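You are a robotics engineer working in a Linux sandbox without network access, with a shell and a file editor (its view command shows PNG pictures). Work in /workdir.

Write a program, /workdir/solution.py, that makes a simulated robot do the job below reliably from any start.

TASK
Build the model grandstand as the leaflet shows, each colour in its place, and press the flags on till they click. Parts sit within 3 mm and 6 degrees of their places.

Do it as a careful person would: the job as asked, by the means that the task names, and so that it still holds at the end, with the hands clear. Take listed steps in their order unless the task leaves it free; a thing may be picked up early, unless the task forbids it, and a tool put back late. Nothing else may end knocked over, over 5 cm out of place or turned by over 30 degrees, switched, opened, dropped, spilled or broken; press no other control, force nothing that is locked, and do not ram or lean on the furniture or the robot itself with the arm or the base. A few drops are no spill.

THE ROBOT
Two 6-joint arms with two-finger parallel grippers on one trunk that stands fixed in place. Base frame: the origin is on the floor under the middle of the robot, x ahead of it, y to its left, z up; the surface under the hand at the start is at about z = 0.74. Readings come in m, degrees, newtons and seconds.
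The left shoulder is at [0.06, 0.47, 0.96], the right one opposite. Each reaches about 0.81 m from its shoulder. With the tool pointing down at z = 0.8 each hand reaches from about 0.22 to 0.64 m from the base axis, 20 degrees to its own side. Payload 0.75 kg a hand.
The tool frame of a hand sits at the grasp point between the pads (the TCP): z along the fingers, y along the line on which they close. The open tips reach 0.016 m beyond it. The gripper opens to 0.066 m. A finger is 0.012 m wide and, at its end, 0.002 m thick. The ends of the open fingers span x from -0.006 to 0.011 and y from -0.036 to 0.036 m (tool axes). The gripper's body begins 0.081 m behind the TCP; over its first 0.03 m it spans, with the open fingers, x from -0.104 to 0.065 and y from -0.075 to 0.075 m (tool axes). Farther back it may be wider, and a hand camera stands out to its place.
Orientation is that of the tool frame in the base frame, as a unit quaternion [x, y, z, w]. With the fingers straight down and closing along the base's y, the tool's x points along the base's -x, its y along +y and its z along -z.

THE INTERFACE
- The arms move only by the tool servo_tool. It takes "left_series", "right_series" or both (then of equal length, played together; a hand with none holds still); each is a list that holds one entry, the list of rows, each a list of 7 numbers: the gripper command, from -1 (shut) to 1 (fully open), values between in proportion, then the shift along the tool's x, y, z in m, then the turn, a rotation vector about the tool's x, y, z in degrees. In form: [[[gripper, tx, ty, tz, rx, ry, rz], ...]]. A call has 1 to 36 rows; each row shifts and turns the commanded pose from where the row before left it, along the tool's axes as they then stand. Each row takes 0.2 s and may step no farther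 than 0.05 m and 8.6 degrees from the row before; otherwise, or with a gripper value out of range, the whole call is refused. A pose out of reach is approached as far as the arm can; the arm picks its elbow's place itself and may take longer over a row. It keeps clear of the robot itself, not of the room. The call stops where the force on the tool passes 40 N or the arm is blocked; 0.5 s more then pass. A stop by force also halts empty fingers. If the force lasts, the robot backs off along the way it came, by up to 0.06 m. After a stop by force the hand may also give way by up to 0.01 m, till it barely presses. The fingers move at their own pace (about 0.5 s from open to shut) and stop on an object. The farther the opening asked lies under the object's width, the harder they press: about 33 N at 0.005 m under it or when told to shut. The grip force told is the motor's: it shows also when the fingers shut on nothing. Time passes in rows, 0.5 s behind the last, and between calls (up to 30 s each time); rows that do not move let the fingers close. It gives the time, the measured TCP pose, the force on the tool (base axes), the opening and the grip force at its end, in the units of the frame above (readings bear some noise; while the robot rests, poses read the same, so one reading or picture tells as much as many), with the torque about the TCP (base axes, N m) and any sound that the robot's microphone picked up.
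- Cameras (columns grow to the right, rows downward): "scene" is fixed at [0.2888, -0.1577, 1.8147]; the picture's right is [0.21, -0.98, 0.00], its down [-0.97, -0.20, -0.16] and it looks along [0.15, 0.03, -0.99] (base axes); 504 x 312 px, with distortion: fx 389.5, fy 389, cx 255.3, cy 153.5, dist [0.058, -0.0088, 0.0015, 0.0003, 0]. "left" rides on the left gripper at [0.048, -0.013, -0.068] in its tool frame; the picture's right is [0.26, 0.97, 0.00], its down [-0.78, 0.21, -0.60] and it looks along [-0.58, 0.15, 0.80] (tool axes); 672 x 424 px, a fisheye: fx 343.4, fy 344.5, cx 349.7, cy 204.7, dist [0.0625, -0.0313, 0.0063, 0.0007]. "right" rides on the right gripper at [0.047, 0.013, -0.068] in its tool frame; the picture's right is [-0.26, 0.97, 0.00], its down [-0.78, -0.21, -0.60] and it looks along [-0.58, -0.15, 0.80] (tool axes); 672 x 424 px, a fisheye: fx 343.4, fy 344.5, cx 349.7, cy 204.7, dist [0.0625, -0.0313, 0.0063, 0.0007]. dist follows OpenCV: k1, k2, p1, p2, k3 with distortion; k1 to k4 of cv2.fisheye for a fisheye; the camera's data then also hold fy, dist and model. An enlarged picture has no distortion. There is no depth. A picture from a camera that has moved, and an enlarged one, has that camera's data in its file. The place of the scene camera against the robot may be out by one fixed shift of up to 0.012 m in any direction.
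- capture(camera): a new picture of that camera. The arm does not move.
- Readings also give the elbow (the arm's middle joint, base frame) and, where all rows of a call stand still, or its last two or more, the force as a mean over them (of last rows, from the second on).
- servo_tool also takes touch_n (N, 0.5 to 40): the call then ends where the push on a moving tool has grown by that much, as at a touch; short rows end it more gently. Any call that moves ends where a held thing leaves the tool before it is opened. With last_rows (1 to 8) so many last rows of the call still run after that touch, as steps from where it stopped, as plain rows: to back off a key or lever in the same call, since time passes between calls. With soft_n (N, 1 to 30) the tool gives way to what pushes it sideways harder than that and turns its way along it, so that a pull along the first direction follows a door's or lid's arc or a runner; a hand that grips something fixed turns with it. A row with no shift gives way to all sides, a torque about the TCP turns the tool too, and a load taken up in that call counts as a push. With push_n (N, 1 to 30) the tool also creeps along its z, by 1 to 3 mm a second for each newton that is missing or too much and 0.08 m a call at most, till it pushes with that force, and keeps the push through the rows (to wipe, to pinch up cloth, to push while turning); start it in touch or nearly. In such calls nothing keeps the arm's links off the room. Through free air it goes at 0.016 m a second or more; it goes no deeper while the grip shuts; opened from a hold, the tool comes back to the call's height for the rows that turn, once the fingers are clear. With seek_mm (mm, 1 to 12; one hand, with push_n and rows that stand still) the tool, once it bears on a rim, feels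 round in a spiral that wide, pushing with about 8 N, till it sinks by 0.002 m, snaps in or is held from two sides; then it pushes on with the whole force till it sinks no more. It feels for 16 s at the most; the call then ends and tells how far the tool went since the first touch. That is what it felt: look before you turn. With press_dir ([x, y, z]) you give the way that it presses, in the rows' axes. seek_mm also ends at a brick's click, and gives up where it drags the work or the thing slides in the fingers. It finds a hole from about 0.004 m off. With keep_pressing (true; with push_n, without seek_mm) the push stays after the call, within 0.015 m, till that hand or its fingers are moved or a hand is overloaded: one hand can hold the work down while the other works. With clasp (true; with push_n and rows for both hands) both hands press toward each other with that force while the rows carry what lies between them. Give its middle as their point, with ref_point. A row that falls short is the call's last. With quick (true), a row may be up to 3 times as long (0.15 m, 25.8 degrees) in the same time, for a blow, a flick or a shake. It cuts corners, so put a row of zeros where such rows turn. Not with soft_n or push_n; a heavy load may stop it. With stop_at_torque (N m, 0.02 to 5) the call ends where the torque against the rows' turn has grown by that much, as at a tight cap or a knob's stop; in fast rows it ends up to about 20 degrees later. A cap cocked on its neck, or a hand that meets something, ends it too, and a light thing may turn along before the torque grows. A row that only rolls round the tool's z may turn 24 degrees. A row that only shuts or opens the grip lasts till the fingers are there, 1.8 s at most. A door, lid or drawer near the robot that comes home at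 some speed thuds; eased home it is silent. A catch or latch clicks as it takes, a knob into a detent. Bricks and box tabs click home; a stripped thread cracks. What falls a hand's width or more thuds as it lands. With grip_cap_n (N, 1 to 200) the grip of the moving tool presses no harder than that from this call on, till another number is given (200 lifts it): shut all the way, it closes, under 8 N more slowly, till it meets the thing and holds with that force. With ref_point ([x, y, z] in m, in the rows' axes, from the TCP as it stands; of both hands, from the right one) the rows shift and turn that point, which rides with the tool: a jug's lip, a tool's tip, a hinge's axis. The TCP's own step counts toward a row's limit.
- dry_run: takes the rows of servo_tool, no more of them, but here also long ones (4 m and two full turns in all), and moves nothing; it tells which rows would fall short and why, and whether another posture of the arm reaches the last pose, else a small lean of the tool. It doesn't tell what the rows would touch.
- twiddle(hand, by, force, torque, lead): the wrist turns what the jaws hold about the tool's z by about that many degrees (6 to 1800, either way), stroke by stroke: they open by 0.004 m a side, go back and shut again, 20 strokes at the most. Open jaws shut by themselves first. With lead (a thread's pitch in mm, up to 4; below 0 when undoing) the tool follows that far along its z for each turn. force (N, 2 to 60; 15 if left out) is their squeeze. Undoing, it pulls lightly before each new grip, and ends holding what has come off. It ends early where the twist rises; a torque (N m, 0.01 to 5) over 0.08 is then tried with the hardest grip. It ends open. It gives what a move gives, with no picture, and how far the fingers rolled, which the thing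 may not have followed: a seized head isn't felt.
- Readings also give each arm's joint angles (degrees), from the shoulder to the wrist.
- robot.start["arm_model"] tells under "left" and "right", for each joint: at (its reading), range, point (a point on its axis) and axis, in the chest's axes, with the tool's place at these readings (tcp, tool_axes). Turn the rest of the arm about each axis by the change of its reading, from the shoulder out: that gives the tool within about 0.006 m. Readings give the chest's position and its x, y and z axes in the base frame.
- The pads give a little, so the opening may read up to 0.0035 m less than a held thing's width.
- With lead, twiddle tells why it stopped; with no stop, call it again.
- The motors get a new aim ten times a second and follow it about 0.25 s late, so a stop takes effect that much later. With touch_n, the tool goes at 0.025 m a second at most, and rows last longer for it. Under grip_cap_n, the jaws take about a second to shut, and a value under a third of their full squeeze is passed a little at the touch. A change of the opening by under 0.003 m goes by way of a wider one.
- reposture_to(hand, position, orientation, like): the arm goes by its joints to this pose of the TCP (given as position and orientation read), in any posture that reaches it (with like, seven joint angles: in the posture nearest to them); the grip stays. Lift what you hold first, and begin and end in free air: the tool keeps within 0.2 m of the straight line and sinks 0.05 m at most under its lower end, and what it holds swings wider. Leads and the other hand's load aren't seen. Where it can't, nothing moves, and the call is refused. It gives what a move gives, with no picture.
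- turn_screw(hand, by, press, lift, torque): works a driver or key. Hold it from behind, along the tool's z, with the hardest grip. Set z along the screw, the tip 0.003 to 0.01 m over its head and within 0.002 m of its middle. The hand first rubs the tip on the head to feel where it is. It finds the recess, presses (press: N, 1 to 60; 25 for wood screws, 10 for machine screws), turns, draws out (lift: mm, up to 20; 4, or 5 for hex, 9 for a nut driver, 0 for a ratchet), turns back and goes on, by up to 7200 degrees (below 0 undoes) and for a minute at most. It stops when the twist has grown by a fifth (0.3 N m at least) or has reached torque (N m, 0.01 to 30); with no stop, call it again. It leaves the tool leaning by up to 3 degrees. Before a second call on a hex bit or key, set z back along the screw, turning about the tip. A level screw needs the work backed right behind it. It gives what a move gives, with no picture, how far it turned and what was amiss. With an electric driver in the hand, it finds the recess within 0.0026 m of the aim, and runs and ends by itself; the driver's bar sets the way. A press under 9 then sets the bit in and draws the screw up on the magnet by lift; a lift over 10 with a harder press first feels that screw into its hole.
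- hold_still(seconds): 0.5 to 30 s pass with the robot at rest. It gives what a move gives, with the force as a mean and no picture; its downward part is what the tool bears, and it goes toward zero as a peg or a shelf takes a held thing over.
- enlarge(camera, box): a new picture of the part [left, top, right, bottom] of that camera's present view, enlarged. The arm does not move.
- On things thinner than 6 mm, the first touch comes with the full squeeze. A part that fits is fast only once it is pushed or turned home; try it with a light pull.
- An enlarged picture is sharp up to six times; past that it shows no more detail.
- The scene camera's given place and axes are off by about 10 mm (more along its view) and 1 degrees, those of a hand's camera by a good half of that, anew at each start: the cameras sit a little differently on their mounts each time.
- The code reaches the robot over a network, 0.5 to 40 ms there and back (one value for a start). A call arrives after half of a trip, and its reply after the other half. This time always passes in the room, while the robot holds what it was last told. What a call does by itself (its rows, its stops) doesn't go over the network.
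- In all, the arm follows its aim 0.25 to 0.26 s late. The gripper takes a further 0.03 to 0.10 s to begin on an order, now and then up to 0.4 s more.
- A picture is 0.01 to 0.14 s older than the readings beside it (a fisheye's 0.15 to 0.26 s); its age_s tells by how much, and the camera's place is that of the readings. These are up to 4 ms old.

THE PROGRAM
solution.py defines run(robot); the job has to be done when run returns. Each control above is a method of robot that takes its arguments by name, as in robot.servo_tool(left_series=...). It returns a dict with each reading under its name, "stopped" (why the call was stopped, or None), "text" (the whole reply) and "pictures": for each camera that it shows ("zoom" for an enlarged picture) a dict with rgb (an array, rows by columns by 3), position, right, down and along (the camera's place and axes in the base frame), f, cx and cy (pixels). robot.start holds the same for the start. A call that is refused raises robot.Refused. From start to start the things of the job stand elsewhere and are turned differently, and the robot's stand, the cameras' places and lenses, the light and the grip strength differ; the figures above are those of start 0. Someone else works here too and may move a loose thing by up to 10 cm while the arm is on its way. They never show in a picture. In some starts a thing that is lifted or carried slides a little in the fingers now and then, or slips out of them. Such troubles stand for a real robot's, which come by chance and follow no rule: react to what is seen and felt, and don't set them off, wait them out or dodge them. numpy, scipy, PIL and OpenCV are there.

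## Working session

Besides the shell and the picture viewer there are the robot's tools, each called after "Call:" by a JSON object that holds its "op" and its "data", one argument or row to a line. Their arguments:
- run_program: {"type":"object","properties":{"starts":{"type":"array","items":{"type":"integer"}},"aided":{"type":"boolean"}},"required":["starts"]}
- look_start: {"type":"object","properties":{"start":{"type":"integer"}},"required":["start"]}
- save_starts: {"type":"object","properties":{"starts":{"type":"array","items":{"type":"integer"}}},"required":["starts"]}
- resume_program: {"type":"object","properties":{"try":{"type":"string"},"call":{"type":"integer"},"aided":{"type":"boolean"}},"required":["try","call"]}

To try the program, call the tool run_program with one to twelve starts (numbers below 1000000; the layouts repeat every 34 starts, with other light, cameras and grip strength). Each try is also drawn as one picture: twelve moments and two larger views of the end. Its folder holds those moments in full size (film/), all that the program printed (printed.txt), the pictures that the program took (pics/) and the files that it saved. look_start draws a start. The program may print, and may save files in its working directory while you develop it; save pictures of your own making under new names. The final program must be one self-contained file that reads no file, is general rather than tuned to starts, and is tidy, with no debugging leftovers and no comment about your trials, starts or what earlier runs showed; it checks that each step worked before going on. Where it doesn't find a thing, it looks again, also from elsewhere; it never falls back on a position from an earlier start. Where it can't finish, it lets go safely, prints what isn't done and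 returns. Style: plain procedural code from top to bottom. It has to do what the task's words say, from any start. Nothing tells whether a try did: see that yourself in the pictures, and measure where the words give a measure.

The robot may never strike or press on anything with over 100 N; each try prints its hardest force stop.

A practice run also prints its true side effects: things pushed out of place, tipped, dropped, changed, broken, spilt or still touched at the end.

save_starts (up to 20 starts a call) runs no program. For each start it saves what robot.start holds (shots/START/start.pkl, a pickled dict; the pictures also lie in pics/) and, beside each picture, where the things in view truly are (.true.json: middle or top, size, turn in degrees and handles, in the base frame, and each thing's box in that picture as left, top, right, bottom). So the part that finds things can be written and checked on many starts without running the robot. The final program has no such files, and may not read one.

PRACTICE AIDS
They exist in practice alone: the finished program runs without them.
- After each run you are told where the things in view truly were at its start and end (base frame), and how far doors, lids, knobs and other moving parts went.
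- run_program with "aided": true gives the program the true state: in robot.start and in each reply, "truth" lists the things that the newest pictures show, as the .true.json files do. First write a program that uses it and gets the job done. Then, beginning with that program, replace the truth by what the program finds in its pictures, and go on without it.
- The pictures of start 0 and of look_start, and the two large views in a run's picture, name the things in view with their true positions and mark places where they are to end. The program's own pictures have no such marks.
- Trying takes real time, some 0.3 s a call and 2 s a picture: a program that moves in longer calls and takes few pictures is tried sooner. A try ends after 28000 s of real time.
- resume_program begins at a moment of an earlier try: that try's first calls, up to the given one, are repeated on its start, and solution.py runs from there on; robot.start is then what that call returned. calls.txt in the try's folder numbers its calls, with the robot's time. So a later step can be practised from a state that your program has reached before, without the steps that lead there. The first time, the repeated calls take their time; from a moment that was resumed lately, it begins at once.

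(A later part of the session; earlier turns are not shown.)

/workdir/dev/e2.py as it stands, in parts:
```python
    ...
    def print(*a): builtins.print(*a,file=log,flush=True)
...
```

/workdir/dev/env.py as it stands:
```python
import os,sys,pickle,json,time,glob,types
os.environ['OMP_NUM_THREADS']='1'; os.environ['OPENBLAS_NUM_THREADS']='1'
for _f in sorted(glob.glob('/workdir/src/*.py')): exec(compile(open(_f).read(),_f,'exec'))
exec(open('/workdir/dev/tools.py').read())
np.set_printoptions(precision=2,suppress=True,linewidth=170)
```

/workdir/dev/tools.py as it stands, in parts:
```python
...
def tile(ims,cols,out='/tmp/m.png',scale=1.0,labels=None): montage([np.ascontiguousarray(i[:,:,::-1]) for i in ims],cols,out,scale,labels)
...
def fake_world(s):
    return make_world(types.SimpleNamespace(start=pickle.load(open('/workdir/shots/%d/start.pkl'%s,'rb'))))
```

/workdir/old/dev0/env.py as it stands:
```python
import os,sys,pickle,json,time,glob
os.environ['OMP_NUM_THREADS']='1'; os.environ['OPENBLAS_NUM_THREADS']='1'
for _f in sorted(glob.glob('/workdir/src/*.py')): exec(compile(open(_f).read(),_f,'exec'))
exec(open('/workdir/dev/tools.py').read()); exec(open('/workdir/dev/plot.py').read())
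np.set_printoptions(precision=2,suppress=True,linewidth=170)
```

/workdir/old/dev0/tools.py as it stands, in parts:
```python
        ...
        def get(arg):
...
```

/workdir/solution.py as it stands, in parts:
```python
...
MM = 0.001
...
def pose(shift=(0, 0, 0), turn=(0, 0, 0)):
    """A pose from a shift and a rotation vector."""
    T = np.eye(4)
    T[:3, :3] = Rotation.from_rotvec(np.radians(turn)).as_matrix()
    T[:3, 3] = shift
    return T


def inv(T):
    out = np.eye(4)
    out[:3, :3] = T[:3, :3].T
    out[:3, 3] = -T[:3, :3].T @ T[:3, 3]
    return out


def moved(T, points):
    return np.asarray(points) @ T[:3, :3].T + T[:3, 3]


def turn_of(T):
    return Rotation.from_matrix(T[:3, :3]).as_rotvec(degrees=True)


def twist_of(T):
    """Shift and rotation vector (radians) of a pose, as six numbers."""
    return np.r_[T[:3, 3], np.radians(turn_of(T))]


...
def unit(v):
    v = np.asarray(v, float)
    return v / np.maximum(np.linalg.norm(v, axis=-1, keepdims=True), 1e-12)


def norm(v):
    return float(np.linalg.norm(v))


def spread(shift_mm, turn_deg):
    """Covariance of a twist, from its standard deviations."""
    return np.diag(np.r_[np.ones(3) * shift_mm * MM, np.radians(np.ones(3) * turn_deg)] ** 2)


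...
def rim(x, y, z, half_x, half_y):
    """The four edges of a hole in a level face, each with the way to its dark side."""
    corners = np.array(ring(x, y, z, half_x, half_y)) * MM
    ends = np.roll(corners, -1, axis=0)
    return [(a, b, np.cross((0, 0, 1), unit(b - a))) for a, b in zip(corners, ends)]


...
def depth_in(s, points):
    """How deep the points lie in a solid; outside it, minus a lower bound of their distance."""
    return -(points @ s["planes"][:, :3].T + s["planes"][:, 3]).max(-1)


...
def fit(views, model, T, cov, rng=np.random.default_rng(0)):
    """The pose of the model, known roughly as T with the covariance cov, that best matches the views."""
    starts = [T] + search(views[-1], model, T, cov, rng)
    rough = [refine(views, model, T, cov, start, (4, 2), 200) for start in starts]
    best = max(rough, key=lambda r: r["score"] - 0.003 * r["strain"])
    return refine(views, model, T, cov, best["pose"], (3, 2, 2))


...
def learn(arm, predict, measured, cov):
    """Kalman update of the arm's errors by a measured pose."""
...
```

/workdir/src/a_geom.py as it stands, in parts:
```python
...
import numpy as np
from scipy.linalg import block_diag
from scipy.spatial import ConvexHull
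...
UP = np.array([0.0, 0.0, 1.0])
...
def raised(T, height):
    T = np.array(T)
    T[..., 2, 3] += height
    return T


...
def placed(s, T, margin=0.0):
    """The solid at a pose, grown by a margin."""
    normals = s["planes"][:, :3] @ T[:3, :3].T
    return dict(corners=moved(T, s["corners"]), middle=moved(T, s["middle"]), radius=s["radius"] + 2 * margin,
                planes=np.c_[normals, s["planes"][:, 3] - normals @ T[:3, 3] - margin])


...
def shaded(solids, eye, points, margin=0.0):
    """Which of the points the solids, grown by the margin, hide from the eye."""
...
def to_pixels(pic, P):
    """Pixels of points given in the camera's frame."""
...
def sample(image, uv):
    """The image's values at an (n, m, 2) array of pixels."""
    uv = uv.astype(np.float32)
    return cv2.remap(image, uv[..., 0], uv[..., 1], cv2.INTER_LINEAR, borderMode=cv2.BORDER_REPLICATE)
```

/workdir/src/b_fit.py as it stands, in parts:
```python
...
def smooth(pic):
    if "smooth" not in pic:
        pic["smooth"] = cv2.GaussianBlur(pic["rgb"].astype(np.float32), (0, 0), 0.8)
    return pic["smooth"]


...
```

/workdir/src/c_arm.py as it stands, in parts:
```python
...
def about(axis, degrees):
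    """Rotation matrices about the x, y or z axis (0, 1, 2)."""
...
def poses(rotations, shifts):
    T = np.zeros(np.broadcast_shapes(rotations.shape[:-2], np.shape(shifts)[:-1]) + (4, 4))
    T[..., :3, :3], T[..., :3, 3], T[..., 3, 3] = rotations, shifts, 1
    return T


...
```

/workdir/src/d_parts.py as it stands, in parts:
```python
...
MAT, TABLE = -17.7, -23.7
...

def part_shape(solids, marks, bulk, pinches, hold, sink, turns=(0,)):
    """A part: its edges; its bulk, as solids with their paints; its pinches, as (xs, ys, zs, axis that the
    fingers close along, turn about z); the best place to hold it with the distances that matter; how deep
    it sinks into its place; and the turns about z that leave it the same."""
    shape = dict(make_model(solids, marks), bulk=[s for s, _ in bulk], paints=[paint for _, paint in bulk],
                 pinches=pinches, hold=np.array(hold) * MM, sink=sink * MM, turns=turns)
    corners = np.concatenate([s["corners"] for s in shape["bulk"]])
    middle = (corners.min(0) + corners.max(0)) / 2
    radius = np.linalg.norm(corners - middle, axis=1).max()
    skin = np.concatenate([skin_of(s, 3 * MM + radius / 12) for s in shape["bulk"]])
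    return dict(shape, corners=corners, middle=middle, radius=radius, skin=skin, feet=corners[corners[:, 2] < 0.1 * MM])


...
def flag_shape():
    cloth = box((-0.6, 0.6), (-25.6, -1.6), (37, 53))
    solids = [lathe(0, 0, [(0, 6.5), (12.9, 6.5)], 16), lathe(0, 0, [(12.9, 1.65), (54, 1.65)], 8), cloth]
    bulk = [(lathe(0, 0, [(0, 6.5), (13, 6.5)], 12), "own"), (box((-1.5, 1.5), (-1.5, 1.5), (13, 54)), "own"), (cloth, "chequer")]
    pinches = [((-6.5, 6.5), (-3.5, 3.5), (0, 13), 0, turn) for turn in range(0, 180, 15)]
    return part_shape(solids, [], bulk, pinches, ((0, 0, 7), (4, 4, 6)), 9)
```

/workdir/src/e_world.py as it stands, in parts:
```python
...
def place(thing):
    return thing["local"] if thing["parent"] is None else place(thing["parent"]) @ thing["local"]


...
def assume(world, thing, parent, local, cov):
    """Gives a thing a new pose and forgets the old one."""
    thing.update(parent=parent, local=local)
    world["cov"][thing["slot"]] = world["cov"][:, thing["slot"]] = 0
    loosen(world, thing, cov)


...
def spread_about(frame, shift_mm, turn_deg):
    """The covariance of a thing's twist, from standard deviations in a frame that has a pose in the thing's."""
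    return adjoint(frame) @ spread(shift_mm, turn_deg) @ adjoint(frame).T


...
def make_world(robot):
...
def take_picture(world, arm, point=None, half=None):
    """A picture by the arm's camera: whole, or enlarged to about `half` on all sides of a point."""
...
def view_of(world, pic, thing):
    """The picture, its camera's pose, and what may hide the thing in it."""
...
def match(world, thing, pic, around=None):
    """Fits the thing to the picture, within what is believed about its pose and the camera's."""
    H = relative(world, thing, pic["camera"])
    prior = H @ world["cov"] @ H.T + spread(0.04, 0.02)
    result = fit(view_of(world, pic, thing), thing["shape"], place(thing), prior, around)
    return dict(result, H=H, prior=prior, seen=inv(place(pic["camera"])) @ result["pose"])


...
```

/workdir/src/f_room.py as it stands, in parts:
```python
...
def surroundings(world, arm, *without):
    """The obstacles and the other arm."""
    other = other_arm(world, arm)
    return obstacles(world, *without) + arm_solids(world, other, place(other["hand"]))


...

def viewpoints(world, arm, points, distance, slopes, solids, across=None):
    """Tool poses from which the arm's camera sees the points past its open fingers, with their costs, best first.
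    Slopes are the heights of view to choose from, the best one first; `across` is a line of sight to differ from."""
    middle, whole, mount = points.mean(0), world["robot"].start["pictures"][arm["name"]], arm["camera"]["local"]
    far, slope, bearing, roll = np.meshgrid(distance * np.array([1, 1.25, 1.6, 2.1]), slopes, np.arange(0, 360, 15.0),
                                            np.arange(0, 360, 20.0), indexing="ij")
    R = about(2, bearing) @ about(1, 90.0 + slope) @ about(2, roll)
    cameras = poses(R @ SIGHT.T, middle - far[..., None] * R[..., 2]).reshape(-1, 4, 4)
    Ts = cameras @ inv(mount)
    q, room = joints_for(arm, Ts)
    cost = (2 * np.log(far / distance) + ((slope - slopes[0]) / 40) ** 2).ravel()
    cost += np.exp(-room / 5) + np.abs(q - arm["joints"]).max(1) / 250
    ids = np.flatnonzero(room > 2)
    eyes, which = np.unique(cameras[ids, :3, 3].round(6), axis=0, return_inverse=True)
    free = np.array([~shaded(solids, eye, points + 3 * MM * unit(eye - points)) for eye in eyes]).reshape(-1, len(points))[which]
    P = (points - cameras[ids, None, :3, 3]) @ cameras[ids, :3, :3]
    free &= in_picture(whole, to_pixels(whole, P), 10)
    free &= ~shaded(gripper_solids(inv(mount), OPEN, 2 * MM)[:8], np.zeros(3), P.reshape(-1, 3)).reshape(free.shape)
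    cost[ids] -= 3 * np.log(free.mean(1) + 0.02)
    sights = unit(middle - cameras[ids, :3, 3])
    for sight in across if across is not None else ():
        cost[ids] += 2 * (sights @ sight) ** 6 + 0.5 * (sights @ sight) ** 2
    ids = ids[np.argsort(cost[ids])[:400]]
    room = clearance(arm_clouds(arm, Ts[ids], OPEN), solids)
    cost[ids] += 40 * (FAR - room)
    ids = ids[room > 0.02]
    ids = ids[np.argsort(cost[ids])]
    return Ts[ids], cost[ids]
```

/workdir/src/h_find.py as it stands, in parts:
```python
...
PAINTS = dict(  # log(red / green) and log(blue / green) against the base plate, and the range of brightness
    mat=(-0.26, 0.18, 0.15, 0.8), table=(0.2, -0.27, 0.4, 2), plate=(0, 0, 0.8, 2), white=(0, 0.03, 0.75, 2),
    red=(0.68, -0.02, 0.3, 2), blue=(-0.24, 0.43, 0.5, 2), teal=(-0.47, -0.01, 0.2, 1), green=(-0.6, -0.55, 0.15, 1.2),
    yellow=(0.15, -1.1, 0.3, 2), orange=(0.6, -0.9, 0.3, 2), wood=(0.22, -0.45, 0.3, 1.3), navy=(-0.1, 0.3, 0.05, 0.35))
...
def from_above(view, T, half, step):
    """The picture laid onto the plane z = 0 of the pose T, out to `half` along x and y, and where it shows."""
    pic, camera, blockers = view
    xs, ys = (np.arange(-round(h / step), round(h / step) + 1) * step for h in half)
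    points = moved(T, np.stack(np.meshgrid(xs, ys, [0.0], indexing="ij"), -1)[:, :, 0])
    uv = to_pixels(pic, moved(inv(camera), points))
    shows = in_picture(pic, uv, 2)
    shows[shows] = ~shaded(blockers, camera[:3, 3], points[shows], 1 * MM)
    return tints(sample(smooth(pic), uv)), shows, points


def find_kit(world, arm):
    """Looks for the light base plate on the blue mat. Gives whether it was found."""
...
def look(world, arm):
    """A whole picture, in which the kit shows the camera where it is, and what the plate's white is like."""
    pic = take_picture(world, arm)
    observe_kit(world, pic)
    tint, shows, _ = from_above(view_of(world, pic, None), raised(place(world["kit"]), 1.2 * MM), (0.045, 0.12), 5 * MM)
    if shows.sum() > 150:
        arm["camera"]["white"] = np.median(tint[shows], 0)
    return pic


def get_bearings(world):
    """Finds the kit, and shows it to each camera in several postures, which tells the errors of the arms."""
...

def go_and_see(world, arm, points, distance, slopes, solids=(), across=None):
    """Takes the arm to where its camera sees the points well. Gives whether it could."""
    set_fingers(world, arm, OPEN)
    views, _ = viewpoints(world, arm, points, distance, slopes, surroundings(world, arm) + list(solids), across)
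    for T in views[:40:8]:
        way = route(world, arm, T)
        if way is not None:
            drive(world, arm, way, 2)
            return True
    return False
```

```bash
cd /workdir && df -h . | tail -1 && python - <<'E'
s=open('src/d_parts.py').read()
s=s.replace('(cloth, "chequer")','(cloth, "own")')
s=s.replace('''    return dict(shape, corners=corners, middle=middle, radius=radius, skin=skin, feet=corners[corners[:, 2] < 0.1 * MM])
''','''    return dict(shape, corners=corners, middle=middle, radius=radius, skin=skin, rests=rests_of(shape["bulk"], middle),
                feet=corners[corners[:, 2] < 0.1 * MM])
''')
s=s.replace('''def part_shape(''','''def rests_of(solids, middle):
    """The poses in which a body can lie on the plane z = 0, with its middle over the origin."""
    weight = np.average([s["middle"] for s in solids], 0, [ConvexHull(s["corners"]).volume for s in solids])
    hull, rests = ConvexHull(np.concatenate([s["corners"] for s in solids])), []
    heights = -hull.equations @ np.r_[weight, 1]
    for k in np.argsort(heights):
        down = hull.equations[k, :3]
        stable = (hull.equations @ np.r_[weight + heights[k] * down, 1]).max() < 0.02 * MM
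        if stable and heights[k] < 3 * heights.min() + 3 * MM and all(down @ T[2, :3] > -0.9 for T in rests):
            R = Rotation.align_vectors([-UP], [down])[0].as_matrix()
            rests.append(poses(R, np.r_[-(R @ middle)[:2], -hull.equations[k, 3]]))
    return rests


def part_shape(''')
open('src/d_parts.py','w').write(s)
s=open('src/h_find.py').read()
s=s.replace('plate=(0, 0, 0.8, 2), ','')
s+='''

def paint_maps(tint, camera, paints):
    """How much each pixel looks like each of the paints rather than like any other, from -1 to 1."""
    tint, off = tint - camera["white"].astype(np.float32), {}
    for paint, (red, blue, darkest, lightest) in PAINTS.items():
        colour = np.hypot(tint[..., 0] - red, tint[..., 1] - blue) / (0.12 + 0.22 * norm((red, blue)))
        shade = np.maximum(np.log(darkest) - tint[..., 2], tint[..., 2] - np.log(lightest)).clip(0) / 0.25
        off[paint] = np.hypot(colour, shade)
    return np.dstack([np.clip(np.min([off[k] for k in off if k != paint], 0).clip(0, 3) - off[paint], -1, 1)
                      for paint in paints]).astype(np.float32)


def ground(world, point):
    """The height, in the kit's frame, of the plate, the mat or the table under a point of that frame."""
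    plate, mat = world["kit"]["shape"]["solids"][:2]
    return next((s["corners"][:, 2].max() for s in (plate, mat) if depth_in(s, np.r_[point[:2], s["middle"][2]]) > 0), TABLE * MM)


def silhouette(shape, T, eye, step, size):
    """How a part at the pose T shows on the plane z = 0: masks of its own paint, its other paint and its rim."""
    label = np.zeros((2 * size + 1, 2 * size + 1), np.uint8)
    for s, paint in sorted(zip(shape["bulk"], shape["paints"]), key=lambda item: -norm(moved(T, item[0]["middle"]) - eye)):
        rays = moved(T, s["corners"]) - eye
        flat = (eye - rays * eye[2] / rays[:, 2:])[:, 1::-1] / step + size
        cv2.fillConvexPoly(label, cv2.convexHull(np.round(flat * 8).astype(np.int32)), 1 + (paint != "own"), shift=3)
    around = (cv2.dilate(label, np.ones((9, 9), np.uint8)) > 0) & (cv2.dilate(label, np.ones((3, 3), np.uint8)) == 0)
    return np.dstack([label == 1, label == 2, -1.0 * around]).astype(np.float32)


def guess_poses(world, pic, part, spot, reach):
    """The poses of a part, lying within reach of a spot in the kit's frame, that best explain the paints in
    the picture: a list of (share of the part's paint seen, pose), and a function that rates any pose so."""
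    shape, view = part["shape"], view_of(world, pic, part)
    floor = place(world["kit"]) @ pose(np.r_[spot[:2], ground(world, spot)])
    eye, step = moved(inv(floor), view[1][:3, 3]), np.clip(shape["radius"] / 22, 0.8 * MM, 3 * MM)
    size = int(shape["radius"] * (1 + 1.5 * norm(eye[:2]) / eye[2] * (shape["radius"] < 0.07)) / step) + 6
    tint, shows, _ = from_above(view, floor, [size * step + reach] * 2, step)
    paints = [part["paint"], next((paint for paint in shape["paints"] if paint != "own"), part["paint"])]
    maps = paint_maps(tint, pic["camera"], paints) * shows[..., None]
    maps = np.dstack([maps * np.float32([1, 0.6]), maps[..., 0].clip(0)])
    found = []
    for rest, yaw in itertools.product(shape["rests"], np.arange(0, 360, 15 if shape["radius"] < 0.04 else 5)):
        T = pose(turn=(0, 0, yaw)) @ rest
        masks = silhouette(shape, T, eye, step, size)
        scores = cv2.matchTemplate(maps, masks, cv2.TM_CCORR)
        shift = (np.array(np.unravel_index(scores.argmax(), scores.shape)) - len(scores) // 2) * step
        found.append((scores.max(), masks[..., :2].sum(), floor @ pose(np.r_[shift, 0]) @ T))
    area, best = np.mean([f[1] for f in found]), []
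    for score, _, T in sorted(found, key=lambda f: -f[0]):
        if len(best) < 6 and all(norm(turn_of(inv(T) @ other @ pose(turn=(0, 0, turn)))) > 40 for _, other in best for turn in shape["turns"]):
            best.append((score / area, T))
    return best, lambda T: (maps * silhouette(shape, inv(floor) @ T, eye, step, len(maps) // 2)).sum() / area


def pin_down(world, pic, part, spot, reach):
    """Finds the pose of a part near a spot by its paints and its edges. Gives whether it is there."""
    shape, view, kit = part["shape"], view_of(world, pic, part), place(world["kit"])
    guesses, rate = guess_poses(world, pic, part, spot, reach)
    fits = []
    for share, T in guesses:
        if share > max(0.05, guesses[0][0] - 0.3):
            level = poses((inv(T) @ kit)[:3, :3], shape["middle"])
            long = shape["radius"] > 0.04
            doubt = spread_about(level, (3, 3, 2), 7) if not long else spread_about(pose(shape["middle"]), 3, np.where(
                np.ptp(shape["corners"], axis=0) > 1.9 * shape["radius"], 10, 2.5))
            result = fit(view, shape, T, doubt)
            fits.append((result["score"] + 0.5 * rate(result["pose"]) - 0.005 * result["strain"], result, doubt))
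    if not fits:
        return False
    merit, result, doubt = max(fits, key=lambda f: f[0])
    if merit < 0.62 or result["score"] < 0.42 or result["count"] < 60:
        return False
    assume(world, part, world["kit"], inv(kit) @ result["pose"], doubt)
    part["known"] = True
    learn(world, part, pic["camera"], match(world, part, pic, spread(0.1, 0.1)))
    return True


def spot_parts(world, arm, parts):
    """Looks for the parts, the large ones first, in what the arm's camera shows from where it is."""
    pic, kit, step = look(world, arm), place(world["kit"]), 2 * MM
    for part in sorted(parts, key=lambda part: -part["shape"]["radius"]):
        radius = part["shape"]["radius"]
        tint, shows, points = from_above(view_of(world, pic, part), kit @ pose((0, 0, (MAT + 8) * MM)), (0.25, 0.6), step)
        paint = paint_maps(tint, arm["camera"], [part["paint"]])[..., 0].clip(0) * shows
        peaks = cv2.GaussianBlur(paint, (0, 0), 0.2 * radius / step) - cv2.GaussianBlur(paint, (0, 0), 0.6 * radius / step)
        for _ in range(3):
            spot = points.reshape(-1, 3)[peaks.argmax()]
            if peaks.max() < 0.08 or part["known"]:
                break
            peaks[np.linalg.norm(points - spot, axis=-1) < radius] = 0
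            share, T = guess_poses(world, pic, part, moved(inv(kit), spot), 0.7 * radius)[0][0]
            if share > 0.05:
                middle = moved(T, part["shape"]["middle"])
                close = take_picture(world, arm, middle, 1.1 * radius + 15 * MM)
                pin_down(world, close, part, moved(inv(kit), middle), 12 * MM)


def survey(world, wanted):
    """Looks over the table, from ever new sides, till the wanted parts and all other loose ones are found."""
    patches = (("right", (-210, -70), (-230, 60)), ("left", (-210, 130), (140, 420)), ("right", (-210, -30), (-540, -200)),
               ("right", (0, 190), (-520, -160)), ("left", (-210, 130), (-120, 140)))
    sights = [[] for _ in patches]
    for distance in (0.36, 0.3, 0.25):
        for (name, xs, ys), before in zip(patches, sights):
            missing = [part for part in world["parts"] if not part["known"]]
            if not any(part is each for part in missing for each in wanted):
                return
            arm = world["arms"][name == "right"]
            points = moved(place(world["kit"]), np.array(list(itertools.product(np.linspace(*xs, 5), np.linspace(*ys, 7), [MAT + 15]))) * MM)
            if go_and_see(world, arm, points, distance, (75, 88, 60, 48), [placed(UNKNOWN, place(world["kit"]))], before):
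                before.append(unit(points.mean(0) - place(arm["camera"])[:3, 3]))
                spot_parts(world, arm, missing)
'''
s=s.replace('''def go_and_see(world, arm, points, distance, slopes, solids=(), across=None):''','''def go_and_see(world, arm, points, distance, slopes, solids=(), across=()):''')
s=s.replace("[placed(UNKNOWN, place(world[\"kit\"]))], before","[], before")
open('src/h_find.py','w').write(s)
s=open('src/f_room.py').read()
s=s.replace("for sight in across if across is not None else ():","for sight in across:").replace("across=None","across=()").replace("`across` is a line of sight","`across` holds lines of sight")
open('src/f_room.py','w').write(s)
E
cat > dev/z_log.py <<'E'


# ======== development logging
import pickle, time, traceback, os
np.set_printoptions(precision=2, suppress=True, linewidth=200)
DEV = dict(calls=0, obs=[], moves=[], out=None, t=0.0, world=None, t0=time.process_time())


def log(*a):
    print('%4d %6.1f' % (DEV['calls'], DEV['t']), *a, file=DEV['out'], flush=True)


def tw(T):
    return twist_of(T) * np.r_[[1000] * 3, [57.3] * 3]


class Spy:
    def __init__(self, robot):
        self.robot, self.start = robot, robot.start
        self.Refused = robot.Refused

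    def __getattr__(self, name):
        def call(**k):
            r = getattr(self.robot, name)(**k)
            DEV['calls'] += 1
            DEV['t'] = r.get('t', DEV['t']) or DEV['t']
            for p in (r.get('pictures') or {}).values():
                p['index'] = DEV['calls']
            if name == 'servo_tool':
                n = [x for x in k if x.endswith('series')][0][:-7]
                DEV['moves'].append((DEV['calls'], n, len(k[n + '_series'][0]), r[n + '_position'], r[n + '_ft_force'], r[n + '_width'], r['text']))
                words = [l for l in r['text'].split('\n') if not l.startswith(('left_', 'right_', 't:', 'chest'))]
                if r['stopped'] or any(w in r['text'] for w in ('sound', 'short', 'click', 'thud')):
                    log('REPLY', n, r['stopped'], ' | '.join(words)[:300])
            return r
        return call


def state(world, full=False):
    keys = ('local', 'known', 'built', 'errors', 'trim', 'grip', 'width', 'joints', 'reading', 'command', 'white', 'gain', 'holding')
    idx = lambda t: None if t is None else [t is o for o in world['things']].index(True)
    out = [dict({k: t[k] for k in keys if k in t and (full or k != 'gain')}, parent=idx(t['parent']), **({'held': idx(t['held'])} if 'held' in t else {})) for t in world['things']]
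    return out, world['cov'].astype(np.float64 if full else np.float32) if full else None


def restore(world, st):
    for t, s in zip(world['things'], st[0]):
        t.update(s)
        for k in ('parent', 'held'):
            if k in s:
                t[k] = None if s[k] is None else world['things'][s[k]]
    if st[1] is not None:
        world['cov'] = st[1].astype(float)


def wrap(name, after=None, before=None):
    f = globals()[name]

    def g(*a, **k):
        if before: before(*a, **k)
        r = f(*a, **k)
        if after: after(r, *a, **k)
        return r
    globals()[name] = g


def _match(r, world, thing, pic, around=None):
    d = tw(inv(place(thing)) @ r['pose'])
    log('  fit', pic.get('index'), 'LR'[pic['camera'] is world['arms'][1]['camera']], thing['name'], 'score %.2f n %d strain %.1f' % (r['score'], r['count'], r['strain']), 'd', d, 'sd', np.sqrt(np.diag(r['cov'])) * np.r_[[1000] * 3, [57.3] * 3])
    DEV['obs'].append(dict(index=pic.get('index'), arm=int(pic['camera'] is world['arms'][1]['camera']), turn=pic['turn'], thing=thing['name'], pose=r['pose'], prior=r['prior'], score=r['score'], state=state(world)))


def _pic(r, world, arm, *a, **k):
    DEV['obs'].append(dict(index=r.get('index'), arm=int(arm is world['arms'][1]), turn=r['turn'], thing=None, state=state(world, DEV.get('full'))))


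def _pin(r, world, pic, part, spot, reach):
    log('pin', pic['index'], part['name'], r, np.round(spot * 1000), tw(part['local']) if r else '')
    DEV['obs'].append(dict(index=pic['index'], pin=part['name'], spot=spot, ok=r, thing=None, state=state(world)))


wrap('match', _match)
wrap('take_picture', _pic)
wrap('pin_down', _pin)
wrap('make_world', lambda r, robot: DEV.update(world=r))
wrap('observe_fingers', lambda r, world, arm, pic: log('fingers', arm['name'], r, tw(inv(arm['mount']) @ arm['camera']['local'])))
_run = globals().get('run')


def finish():
    pickle.dump((DEV['obs'], DEV['moves'], state(DEV['world'], True), {k: v for k, v in DEV['start'].items()}), open('data.pkl', 'wb'))
    log('cpu %.0f' % (time.process_time() - DEV['t0']))


def run(robot):
    DEV['out'] = open('log.txt', 'w')
    DEV['start'] = {k: ({c: {a: b for a, b in p.items()} for c, p in v.items()} if k == 'pictures' else v) for k, v in robot.start.items()}
    try:
        globals().get('experiment', _run)(Spy(robot))
    except Exception:
        print(traceback.format_exc()[-600:])
        log(traceback.format_exc())
    finish()
E
cat > dev/x1.py <<'E'
def experiment(robot):
    DEV['full']=True
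    world=make_world(robot)
    get_bearings(world)
    log('kit',tw(place(world['kit'])),[a['errors']*np.r_[[1000]*3,[1]*10] for a in world['arms']],[a['trim'] for a in world['arms']])
    survey(world,world['parts'])
    print('missing',[p['name'] for p in world['parts'] if not p['known']],DEV['calls'])
E
cat > mk.sh <<'E'
#!/bin/sh
# mk.sh            -> final file;  mk.sh dev [experiment] -> with logging
cd /workdir
if [ "$1" = dev ]; then cat src/*.py dev/z_log.py $2 > solution.py; else cat src/*.py > solution.py; fi
python -c "import ast;ast.parse(open('/workdir/solution.py').read())" && wc -l solution.py
E
chmod +x mk.sh; ./mk.sh dev dev/x1.py
cat > /tmp/a.py <<'E'
exec(open('/workdir/dev/env.py').read())
t=time.time(); w=fake_world(0); print(time.time()-t)
seen=set()
for p in w['parts']:
    if id(p['shape']) not in seen:
        seen.add(id(p['shape'])); print(p['name'],len(p['shape']['skin']),round(p['shape']['radius']*1000),[np.round(T[2],3).tolist() for T in p['shape']['rests']])
for s in (0,3,4,5,15):
  for k in (0,1):
    w=fake_world(s); a=w['arms'][k]; w['robot'].capture=lambda camera: w['robot'].start
    w['robot'].enlarge=lambda camera,box: dict(pictures=dict(zoom=w['robot'].start['pictures'][camera]))
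    if find_kit(w,a):
        t=time.time(); spot_parts(w,a,[p for p in w['parts'] if not p['known']])
        print(s,k,round(time.time()-t,1),[(p['name'],np.round(tw(p['local'])).astype(int).tolist()) for p in w['parts'][3:9]+w['parts'][16:] if p['known']])
        t=time.time(); pts=moved(place(w['kit']),np.array(list(itertools.product(np.linspace(-210,-70,5),np.linspace(-230,60,7),[0])))*MM)
        V,c=viewpoints(w,w['arms'][1],pts,0.36,(75,88,60,48),surroundings(w,w['arms'][1])); print('  ',len(V),c[:1],tw(V[0]),round(time.time()-t,2))
E
python /tmp/a.py
```

```text
/dev/vda        252G  2.2G   79G   3% /
1442 solution.py
0.6727807521820068
left frame 269 52 [[0.0, 1.0, 0.0, 0.003], [-0.0, -1.0, 0.0, 0.003]]
red row 171 101 [[0.0, 0.0, 1.0, 0.0], [0.43, -0.018, -0.903, 0.015], [-1.0, 0.0, 0.0, 0.012], [1.0, 0.0, 0.0, 0.012]]
white row 171 101 [[0.0, 0.0, 1.0, 0.0], [0.43, 0.018, -0.903, 0.015], [-1.0, 0.0, 0.0, 0.012], [1.0, 0.0, 0.0, 0.012]]
blue row 171 101 [[0.0, 0.0, 1.0, 0.0], [0.604, 0.0, -0.797, 0.014], [-1.0, 0.0, 0.0, 0.012], [1.0, 0.0, 0.0, 0.012]]
yellow figure 150 18 [[-0.999, 0.0, -0.038, 0.006], [0.0, 1.0, 0.0, 0.008], [-0.0, -1.0, 0.0, 0.008], [0.919, 0.0, -0.393, 0.014], [0.0, 0.0, 1.0, -0.0], [-0.0, 0.0, -1.0, 0.028]]
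wall 208 109 [[1.0, 0.0, 0.0, 0.002], [-1.0, 0.0, 0.0, 0.002]]
yellow board 112 49 [[1.0, 0.0, 0.0, 0.002], [-1.0, 0.0, 0.0, 0.002]]
green board 112 49 [[1.0, 0.0, 0.0, 0.002], [-1.0, 0.0, 0.0, 0.002]]
back left post 78 61 [[-1.0, 0.0, 0.0, 0.005], [0.0, 1.0, 0.0, 0.005], [1.0, 0.0, 0.0, 0.005], [-0.0, -1.0, 0.0, 0.005]]
roof 269 140 [[0.0, 0.0, 1.0, 0.0]]
left flag 93 31 [[0.974, 0.225, 0.0, 0.006], [-0.974, 0.225, 0.0, 0.006], [-0.257, -0.96, -0.108, 0.008], [0.257, -0.96, -0.108, 0.008], [0.0, 0.889, 0.459, 0.006], [0.0, 0.0, 1.0, -0.0]]
0 1 11.9 []
   365 [0.16] [ 336.66 -194.28 1037.15   25.07 -174.49  -11.96] 0.22
3 0 12.6 []
   249 [0.13] [ 336.25 -229.11 1037.29   31.93 -164.46  -21.97] 0.2
4 0 15.6 [('white row', [-75, 616, -12, -107, -106, -35])]
   357 [0.19] [ 277.07 -251.58 1040.48   24.47 -174.33  -12.19] 0.21
5 0 13.1 []
   337 [0.1] [ 335.21 -236.23 1036.97   32.17 -164.29  -21.84] 0.19
5 1 3.9 []
   335 [0.19] [ 336.28 -224.42 1041.92   31.47 -164.83  -22.8 ] 0.18
15 0 11.6 [('white row', [40, 614, -12, -110, -107, -35])]
   246 [0.29] [ 329.83 -236.33 1011.48   35.6  -166.36  -42.89] 0.18
15 1 6.1 []
   226 [0.3] [ 352.38 -183.37 1028.4    25.05 -160.68  -24.46] 0.18
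```

```bash
cd /workdir && cat > /tmp/a.py <<'E'
exec(open('/workdir/dev/env.py').read())
import cProfile,pstats
ims=[]
for s,k in ((0,1),(3,0),(4,0),(15,0)):
    w=fake_world(s); a=w['arms'][k]; w['robot'].capture=lambda camera: w['robot'].start
    w['robot'].enlarge=lambda camera,box: dict(pictures=dict(zoom=w['robot'].start['pictures'][camera]))
    find_kit(w,a); pic=look(w,a); kit=place(w['kit']); print(a['camera']['white'])
    tint,shows,pts=from_above(view_of(w,pic,None),kit@pose((0,0,-0.01)),(0.25,0.6),0.002)
    rgb=sample(smooth(pic),to_pixels(pic,moved(inv(place(a['camera'])),pts)))*(0.3+0.7*shows[...,None])
    names=list(PAINTS); M=paint_maps(tint,a['camera'],names)
    cols=np.array([(30,70,90),(200,160,110),(255,255,255),(255,0,0),(60,100,255),(0,200,200),(0,255,0),(255,255,0),(255,120,0),(130,80,20),(120,0,160)])
    cl=(M.clip(0)@cols)*shows[...,None]
    ims+=[rgb[::-1,::-1].astype(np.uint8),cl[::-1,::-1].clip(0,255).astype(np.uint8)]
tile(ims,2,scale=1.5)
cProfile.run("spot_parts(w,a,[p for p in w['parts'] if not p['known']])",'/tmp/p'); pstats.Stats('/tmp/p').sort_stats('cumtime').print_stats(14)
E
python /tmp/a.py | cut -c1-150
```

```text
[ 0.04 -0.1   5.28]
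[ 0.01 -0.04  5.55]
[ 0.06 -0.1   5.19]
[ 0.03 -0.06  5.11]
Wed Dec 23 20:35:36 2026    /tmp/p

         1400919 function calls (1400398 primitive calls) in 14.368 seconds

   Ordered by: cumulative time
   List reduced from 274 to 14 due to restriction <14>

   ncalls  tottime  percall  cumtime  percall filename:lineno(function)
        1    0.000    0.000   14.368   14.368 {built-in method builtins.exec}
        1    0.001    0.001   14.368   14.368 <string>:1(<module>)
        1    0.026    0.026   14.367   14.367 /workdir/src/h_find.py:178(spot_parts)
       21    0.122    0.006   11.849    0.564 /workdir/src/h_find.py:129(guess_poses)
     4248    9.798    0.002    9.798    0.002 {matchTemplate}
        4    0.001    0.000    3.555    0.889 /workdir/src/h_find.py:154(pin_down)
      273    0.594    0.002    1.336    0.005 /workdir/src/a_geom.py:201(shaded)
       31    0.022    0.001    1.328    0.043 /workdir/src/h_find.py:17(from_above)
    23612    1.116    0.000    1.116    0.000 {method 'reduce' of 'numpy.ufunc' objects}
       25    0.003    0.000    1.111    0.044 /workdir/src/b_fit.py:153(fit)
     4272    0.248    0.000    0.825    0.000 /workdir/src/h_find.py:118(silhouette)
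       25    0.198    0.008    0.568    0.023 /workdir/src/b_fit.py:119(search)
       96    0.027    0.000    0.540    0.006 /workdir/src/b_fit.py:96(refine)
     7290    0.006    0.000    0.428    0.000 {method 'max' of 'numpy.ndarray' objects}
```

View /tmp/m.png

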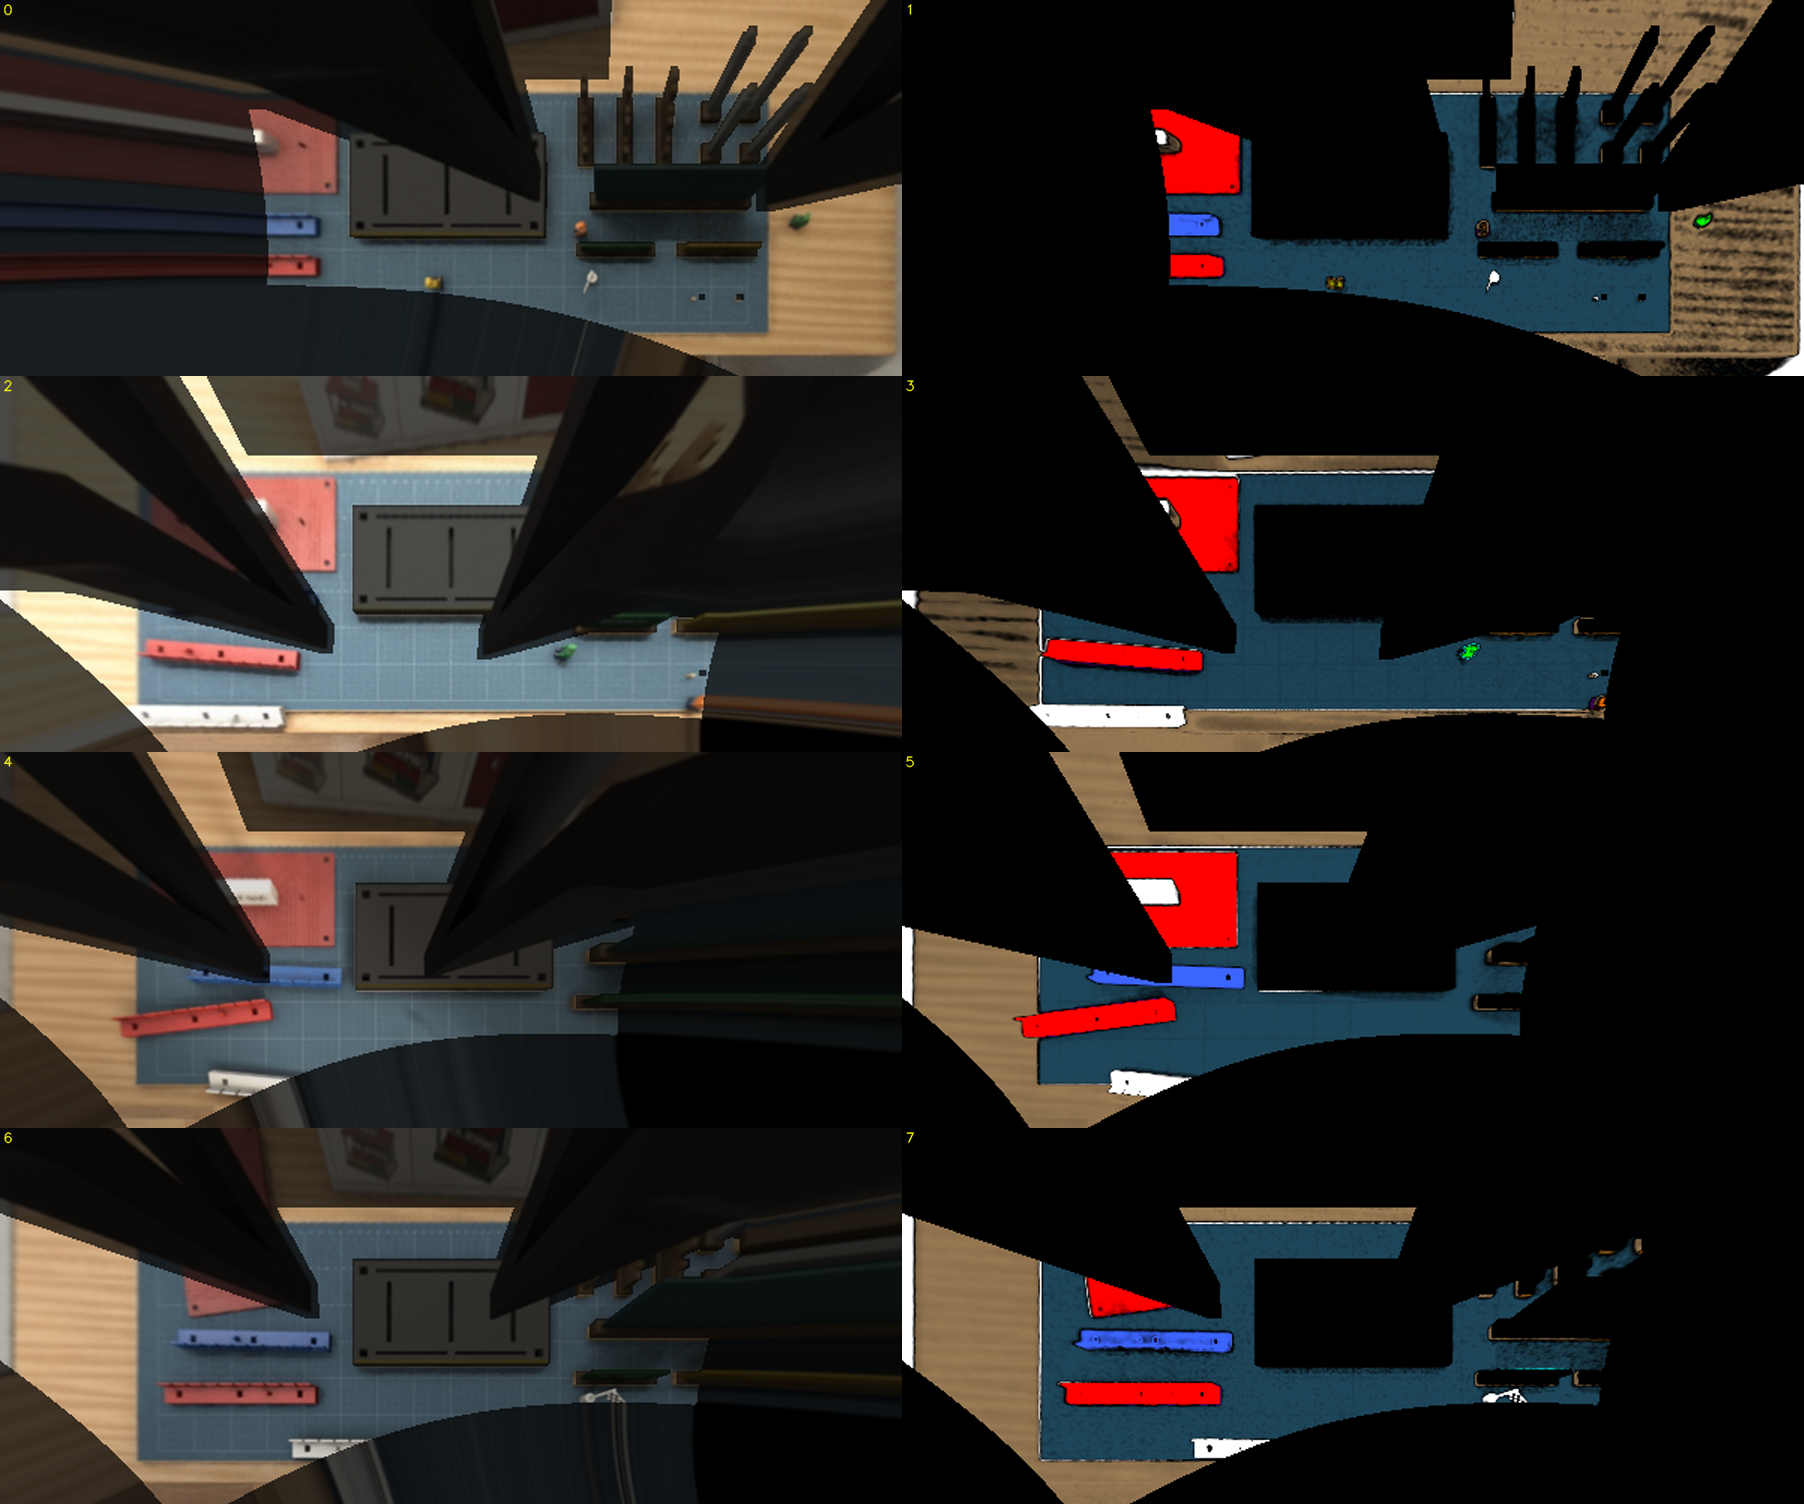

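```bash
cd /workdir && python - <<'E'
s=open('src/h_find.py').read()
s=s.replace("shaded(blockers, camera[:3, 3], points[shows], 1 * MM)","shaded(blockers, camera[:3, 3], points[shows] + 2 * MM * UP, 1.5 * MM)")
s=s.replace('raised(place(world["kit"]), 1.2 * MM), (0.045','place(world["kit"]), (0.045')
s=s.replace('for k in off if k != paint]','for k in off if k not in (paint, "wood", "teal")]')
s=s.replace('''    found = []
    for rest, yaw in itertools.product(shape["rests"], np.arange(0, 360, 15 if shape["radius"] < 0.04 else 5)):
        T = pose(turn=(0, 0, yaw)) @ rest
        masks = silhouette(shape, T, eye, step, size)
        scores = cv2.matchTemplate(maps, masks, cv2.TM_CCORR)
''','''    found, padded, shifts = [], [fft.next_fast_len(len(maps), True)] * 2, len(maps) - 2 * size
    spectrum = fft.rfft2(np.moveaxis(maps, -1, 0), padded)
    for rest, yaw in itertools.product(shape["rests"], np.arange(0, 360, 15 if shape["radius"] < 0.04 else 6)):
        T = poses(about(2, yaw), 0) @ rest
        masks = silhouette(shape, T, eye, step, size)
        scores = fft.irfft2((spectrum * fft.rfft2(np.moveaxis(masks, -1, 0), padded).conj()).sum(0), padded)[:shifts, :shifts]
''')
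s=s.replace("floor @ pose(np.r_[shift, 0]) @ T))","floor @ poses(np.eye(3), np.r_[shift, 0]) @ T))")
s=s.replace("    for score, _, T in sorted(found, key=lambda f: -f[0]):","    for score, _, T in sorted(found, key=lambda f: -f[0])[:40]:")
s=s.replace("(0.25, 0.6), step)","(0.228, 0.59), step)")
open('src/h_find.py','w').write(s)
s=open('src/a_geom.py').read()
s=s.replace("from scipy.linalg","from scipy import fft\nfrom scipy.linalg")
open('src/a_geom.py','w').write(s)
E
cat > /tmp/a.py <<'E'
exec(open('/workdir/dev/env.py').read())
for s in (0,3,4,5,15):
  for k in (0,1):
    w=fake_world(s); a=w['arms'][k]; w['robot'].capture=lambda camera: w['robot'].start
    w['robot'].enlarge=lambda camera,box: dict(pictures=dict(zoom=w['robot'].start['pictures'][camera]))
    if find_kit(w,a):
        t=time.time(); spot_parts(w,a,[p for p in w['parts'] if not p['known']])
        print(s,k,round(time.time()-t,1),[(p['name'],np.round(tw(p['local'])).astype(int).tolist()) for p in w['parts'][3:9]+w['parts'][16:] if p['known']])
E
python /tmp/a.py
```

```text
0 1 4.3 [('red row', [-104, 279, -4, -177, 1, -1]), ('blue row', [-48, 285, -20, 1, -13, 1]), ('roof', [61, 284, -21, 0, 0, 0]), ('left flag', [-118, -189, -19, 1, -3, -110])]
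3 0 7.0 [('red row', [-124, 302, -1, -177, 7, -34]), ('white row', [-202, 339, 1, 0, -173, -4]), ('green figure', [-120, -152, -17, 1, 0, -117]), ('roof', [58, 280, -19, 0, 0, 0])]
4 0 6.8 [('red row', [-108, 339, 3, -173, -11, -35]), ('white row', [-194, 219, -18, -25, -2, 172]), ('blue row', [-50, 246, -3, -176, 3, -39]), ('roof', [58, 280, -19, 0, 0, 0])]
5 0 6.1 [('red row', [-101, 185, -17, 0, -14, 3]), ('white row', [-159, 280, -17, 0, 3, 0]), ('blue row', [-50, 280, -7, -176, 0, -37]), ('roof', [59, 280, -19, 0, 0, 0])]
5 1 1.8 [('left flag', [-60, -443, -18, 67, -77, 61]), ('right flag', [-22, -524, -25, -1, 2, 122])]
15 0 6.1 [('red row', [-105, 279, -7, 178, 0, 21]), ('white row', [-177, 106, -3, -1, -178, -1]), ('blue row', [-37, 261, -3, -174, 2, -44]), ('left flag', [-110, -183, -18, -1, 0, -44])]
15 1 3.4 []
```

```bash
cd /workdir && python - <<'E'
s=open('src/h_find.py').read()
s=s.replace("""fits.append((result["score"] + 0.5 * rate(result["pose"]) - 0.005 * result["strain"], result, doubt))""",
"""fits.append((result["score"] + 0.5 * rate(result["pose"]) - 0.005 * result["strain"] + 0.08 * (T[2, 2] > 0.9), result, doubt))""")
s=s.replace("found.append((scores.max(), masks","found.append((scores.max() * (1 + 0.15 * (T[2, 2] > 0.9)), masks")
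open('src/h_find.py','w').write(s)
E
./mk.sh dev dev/x1.py
```

```text
1444 solution.py
```

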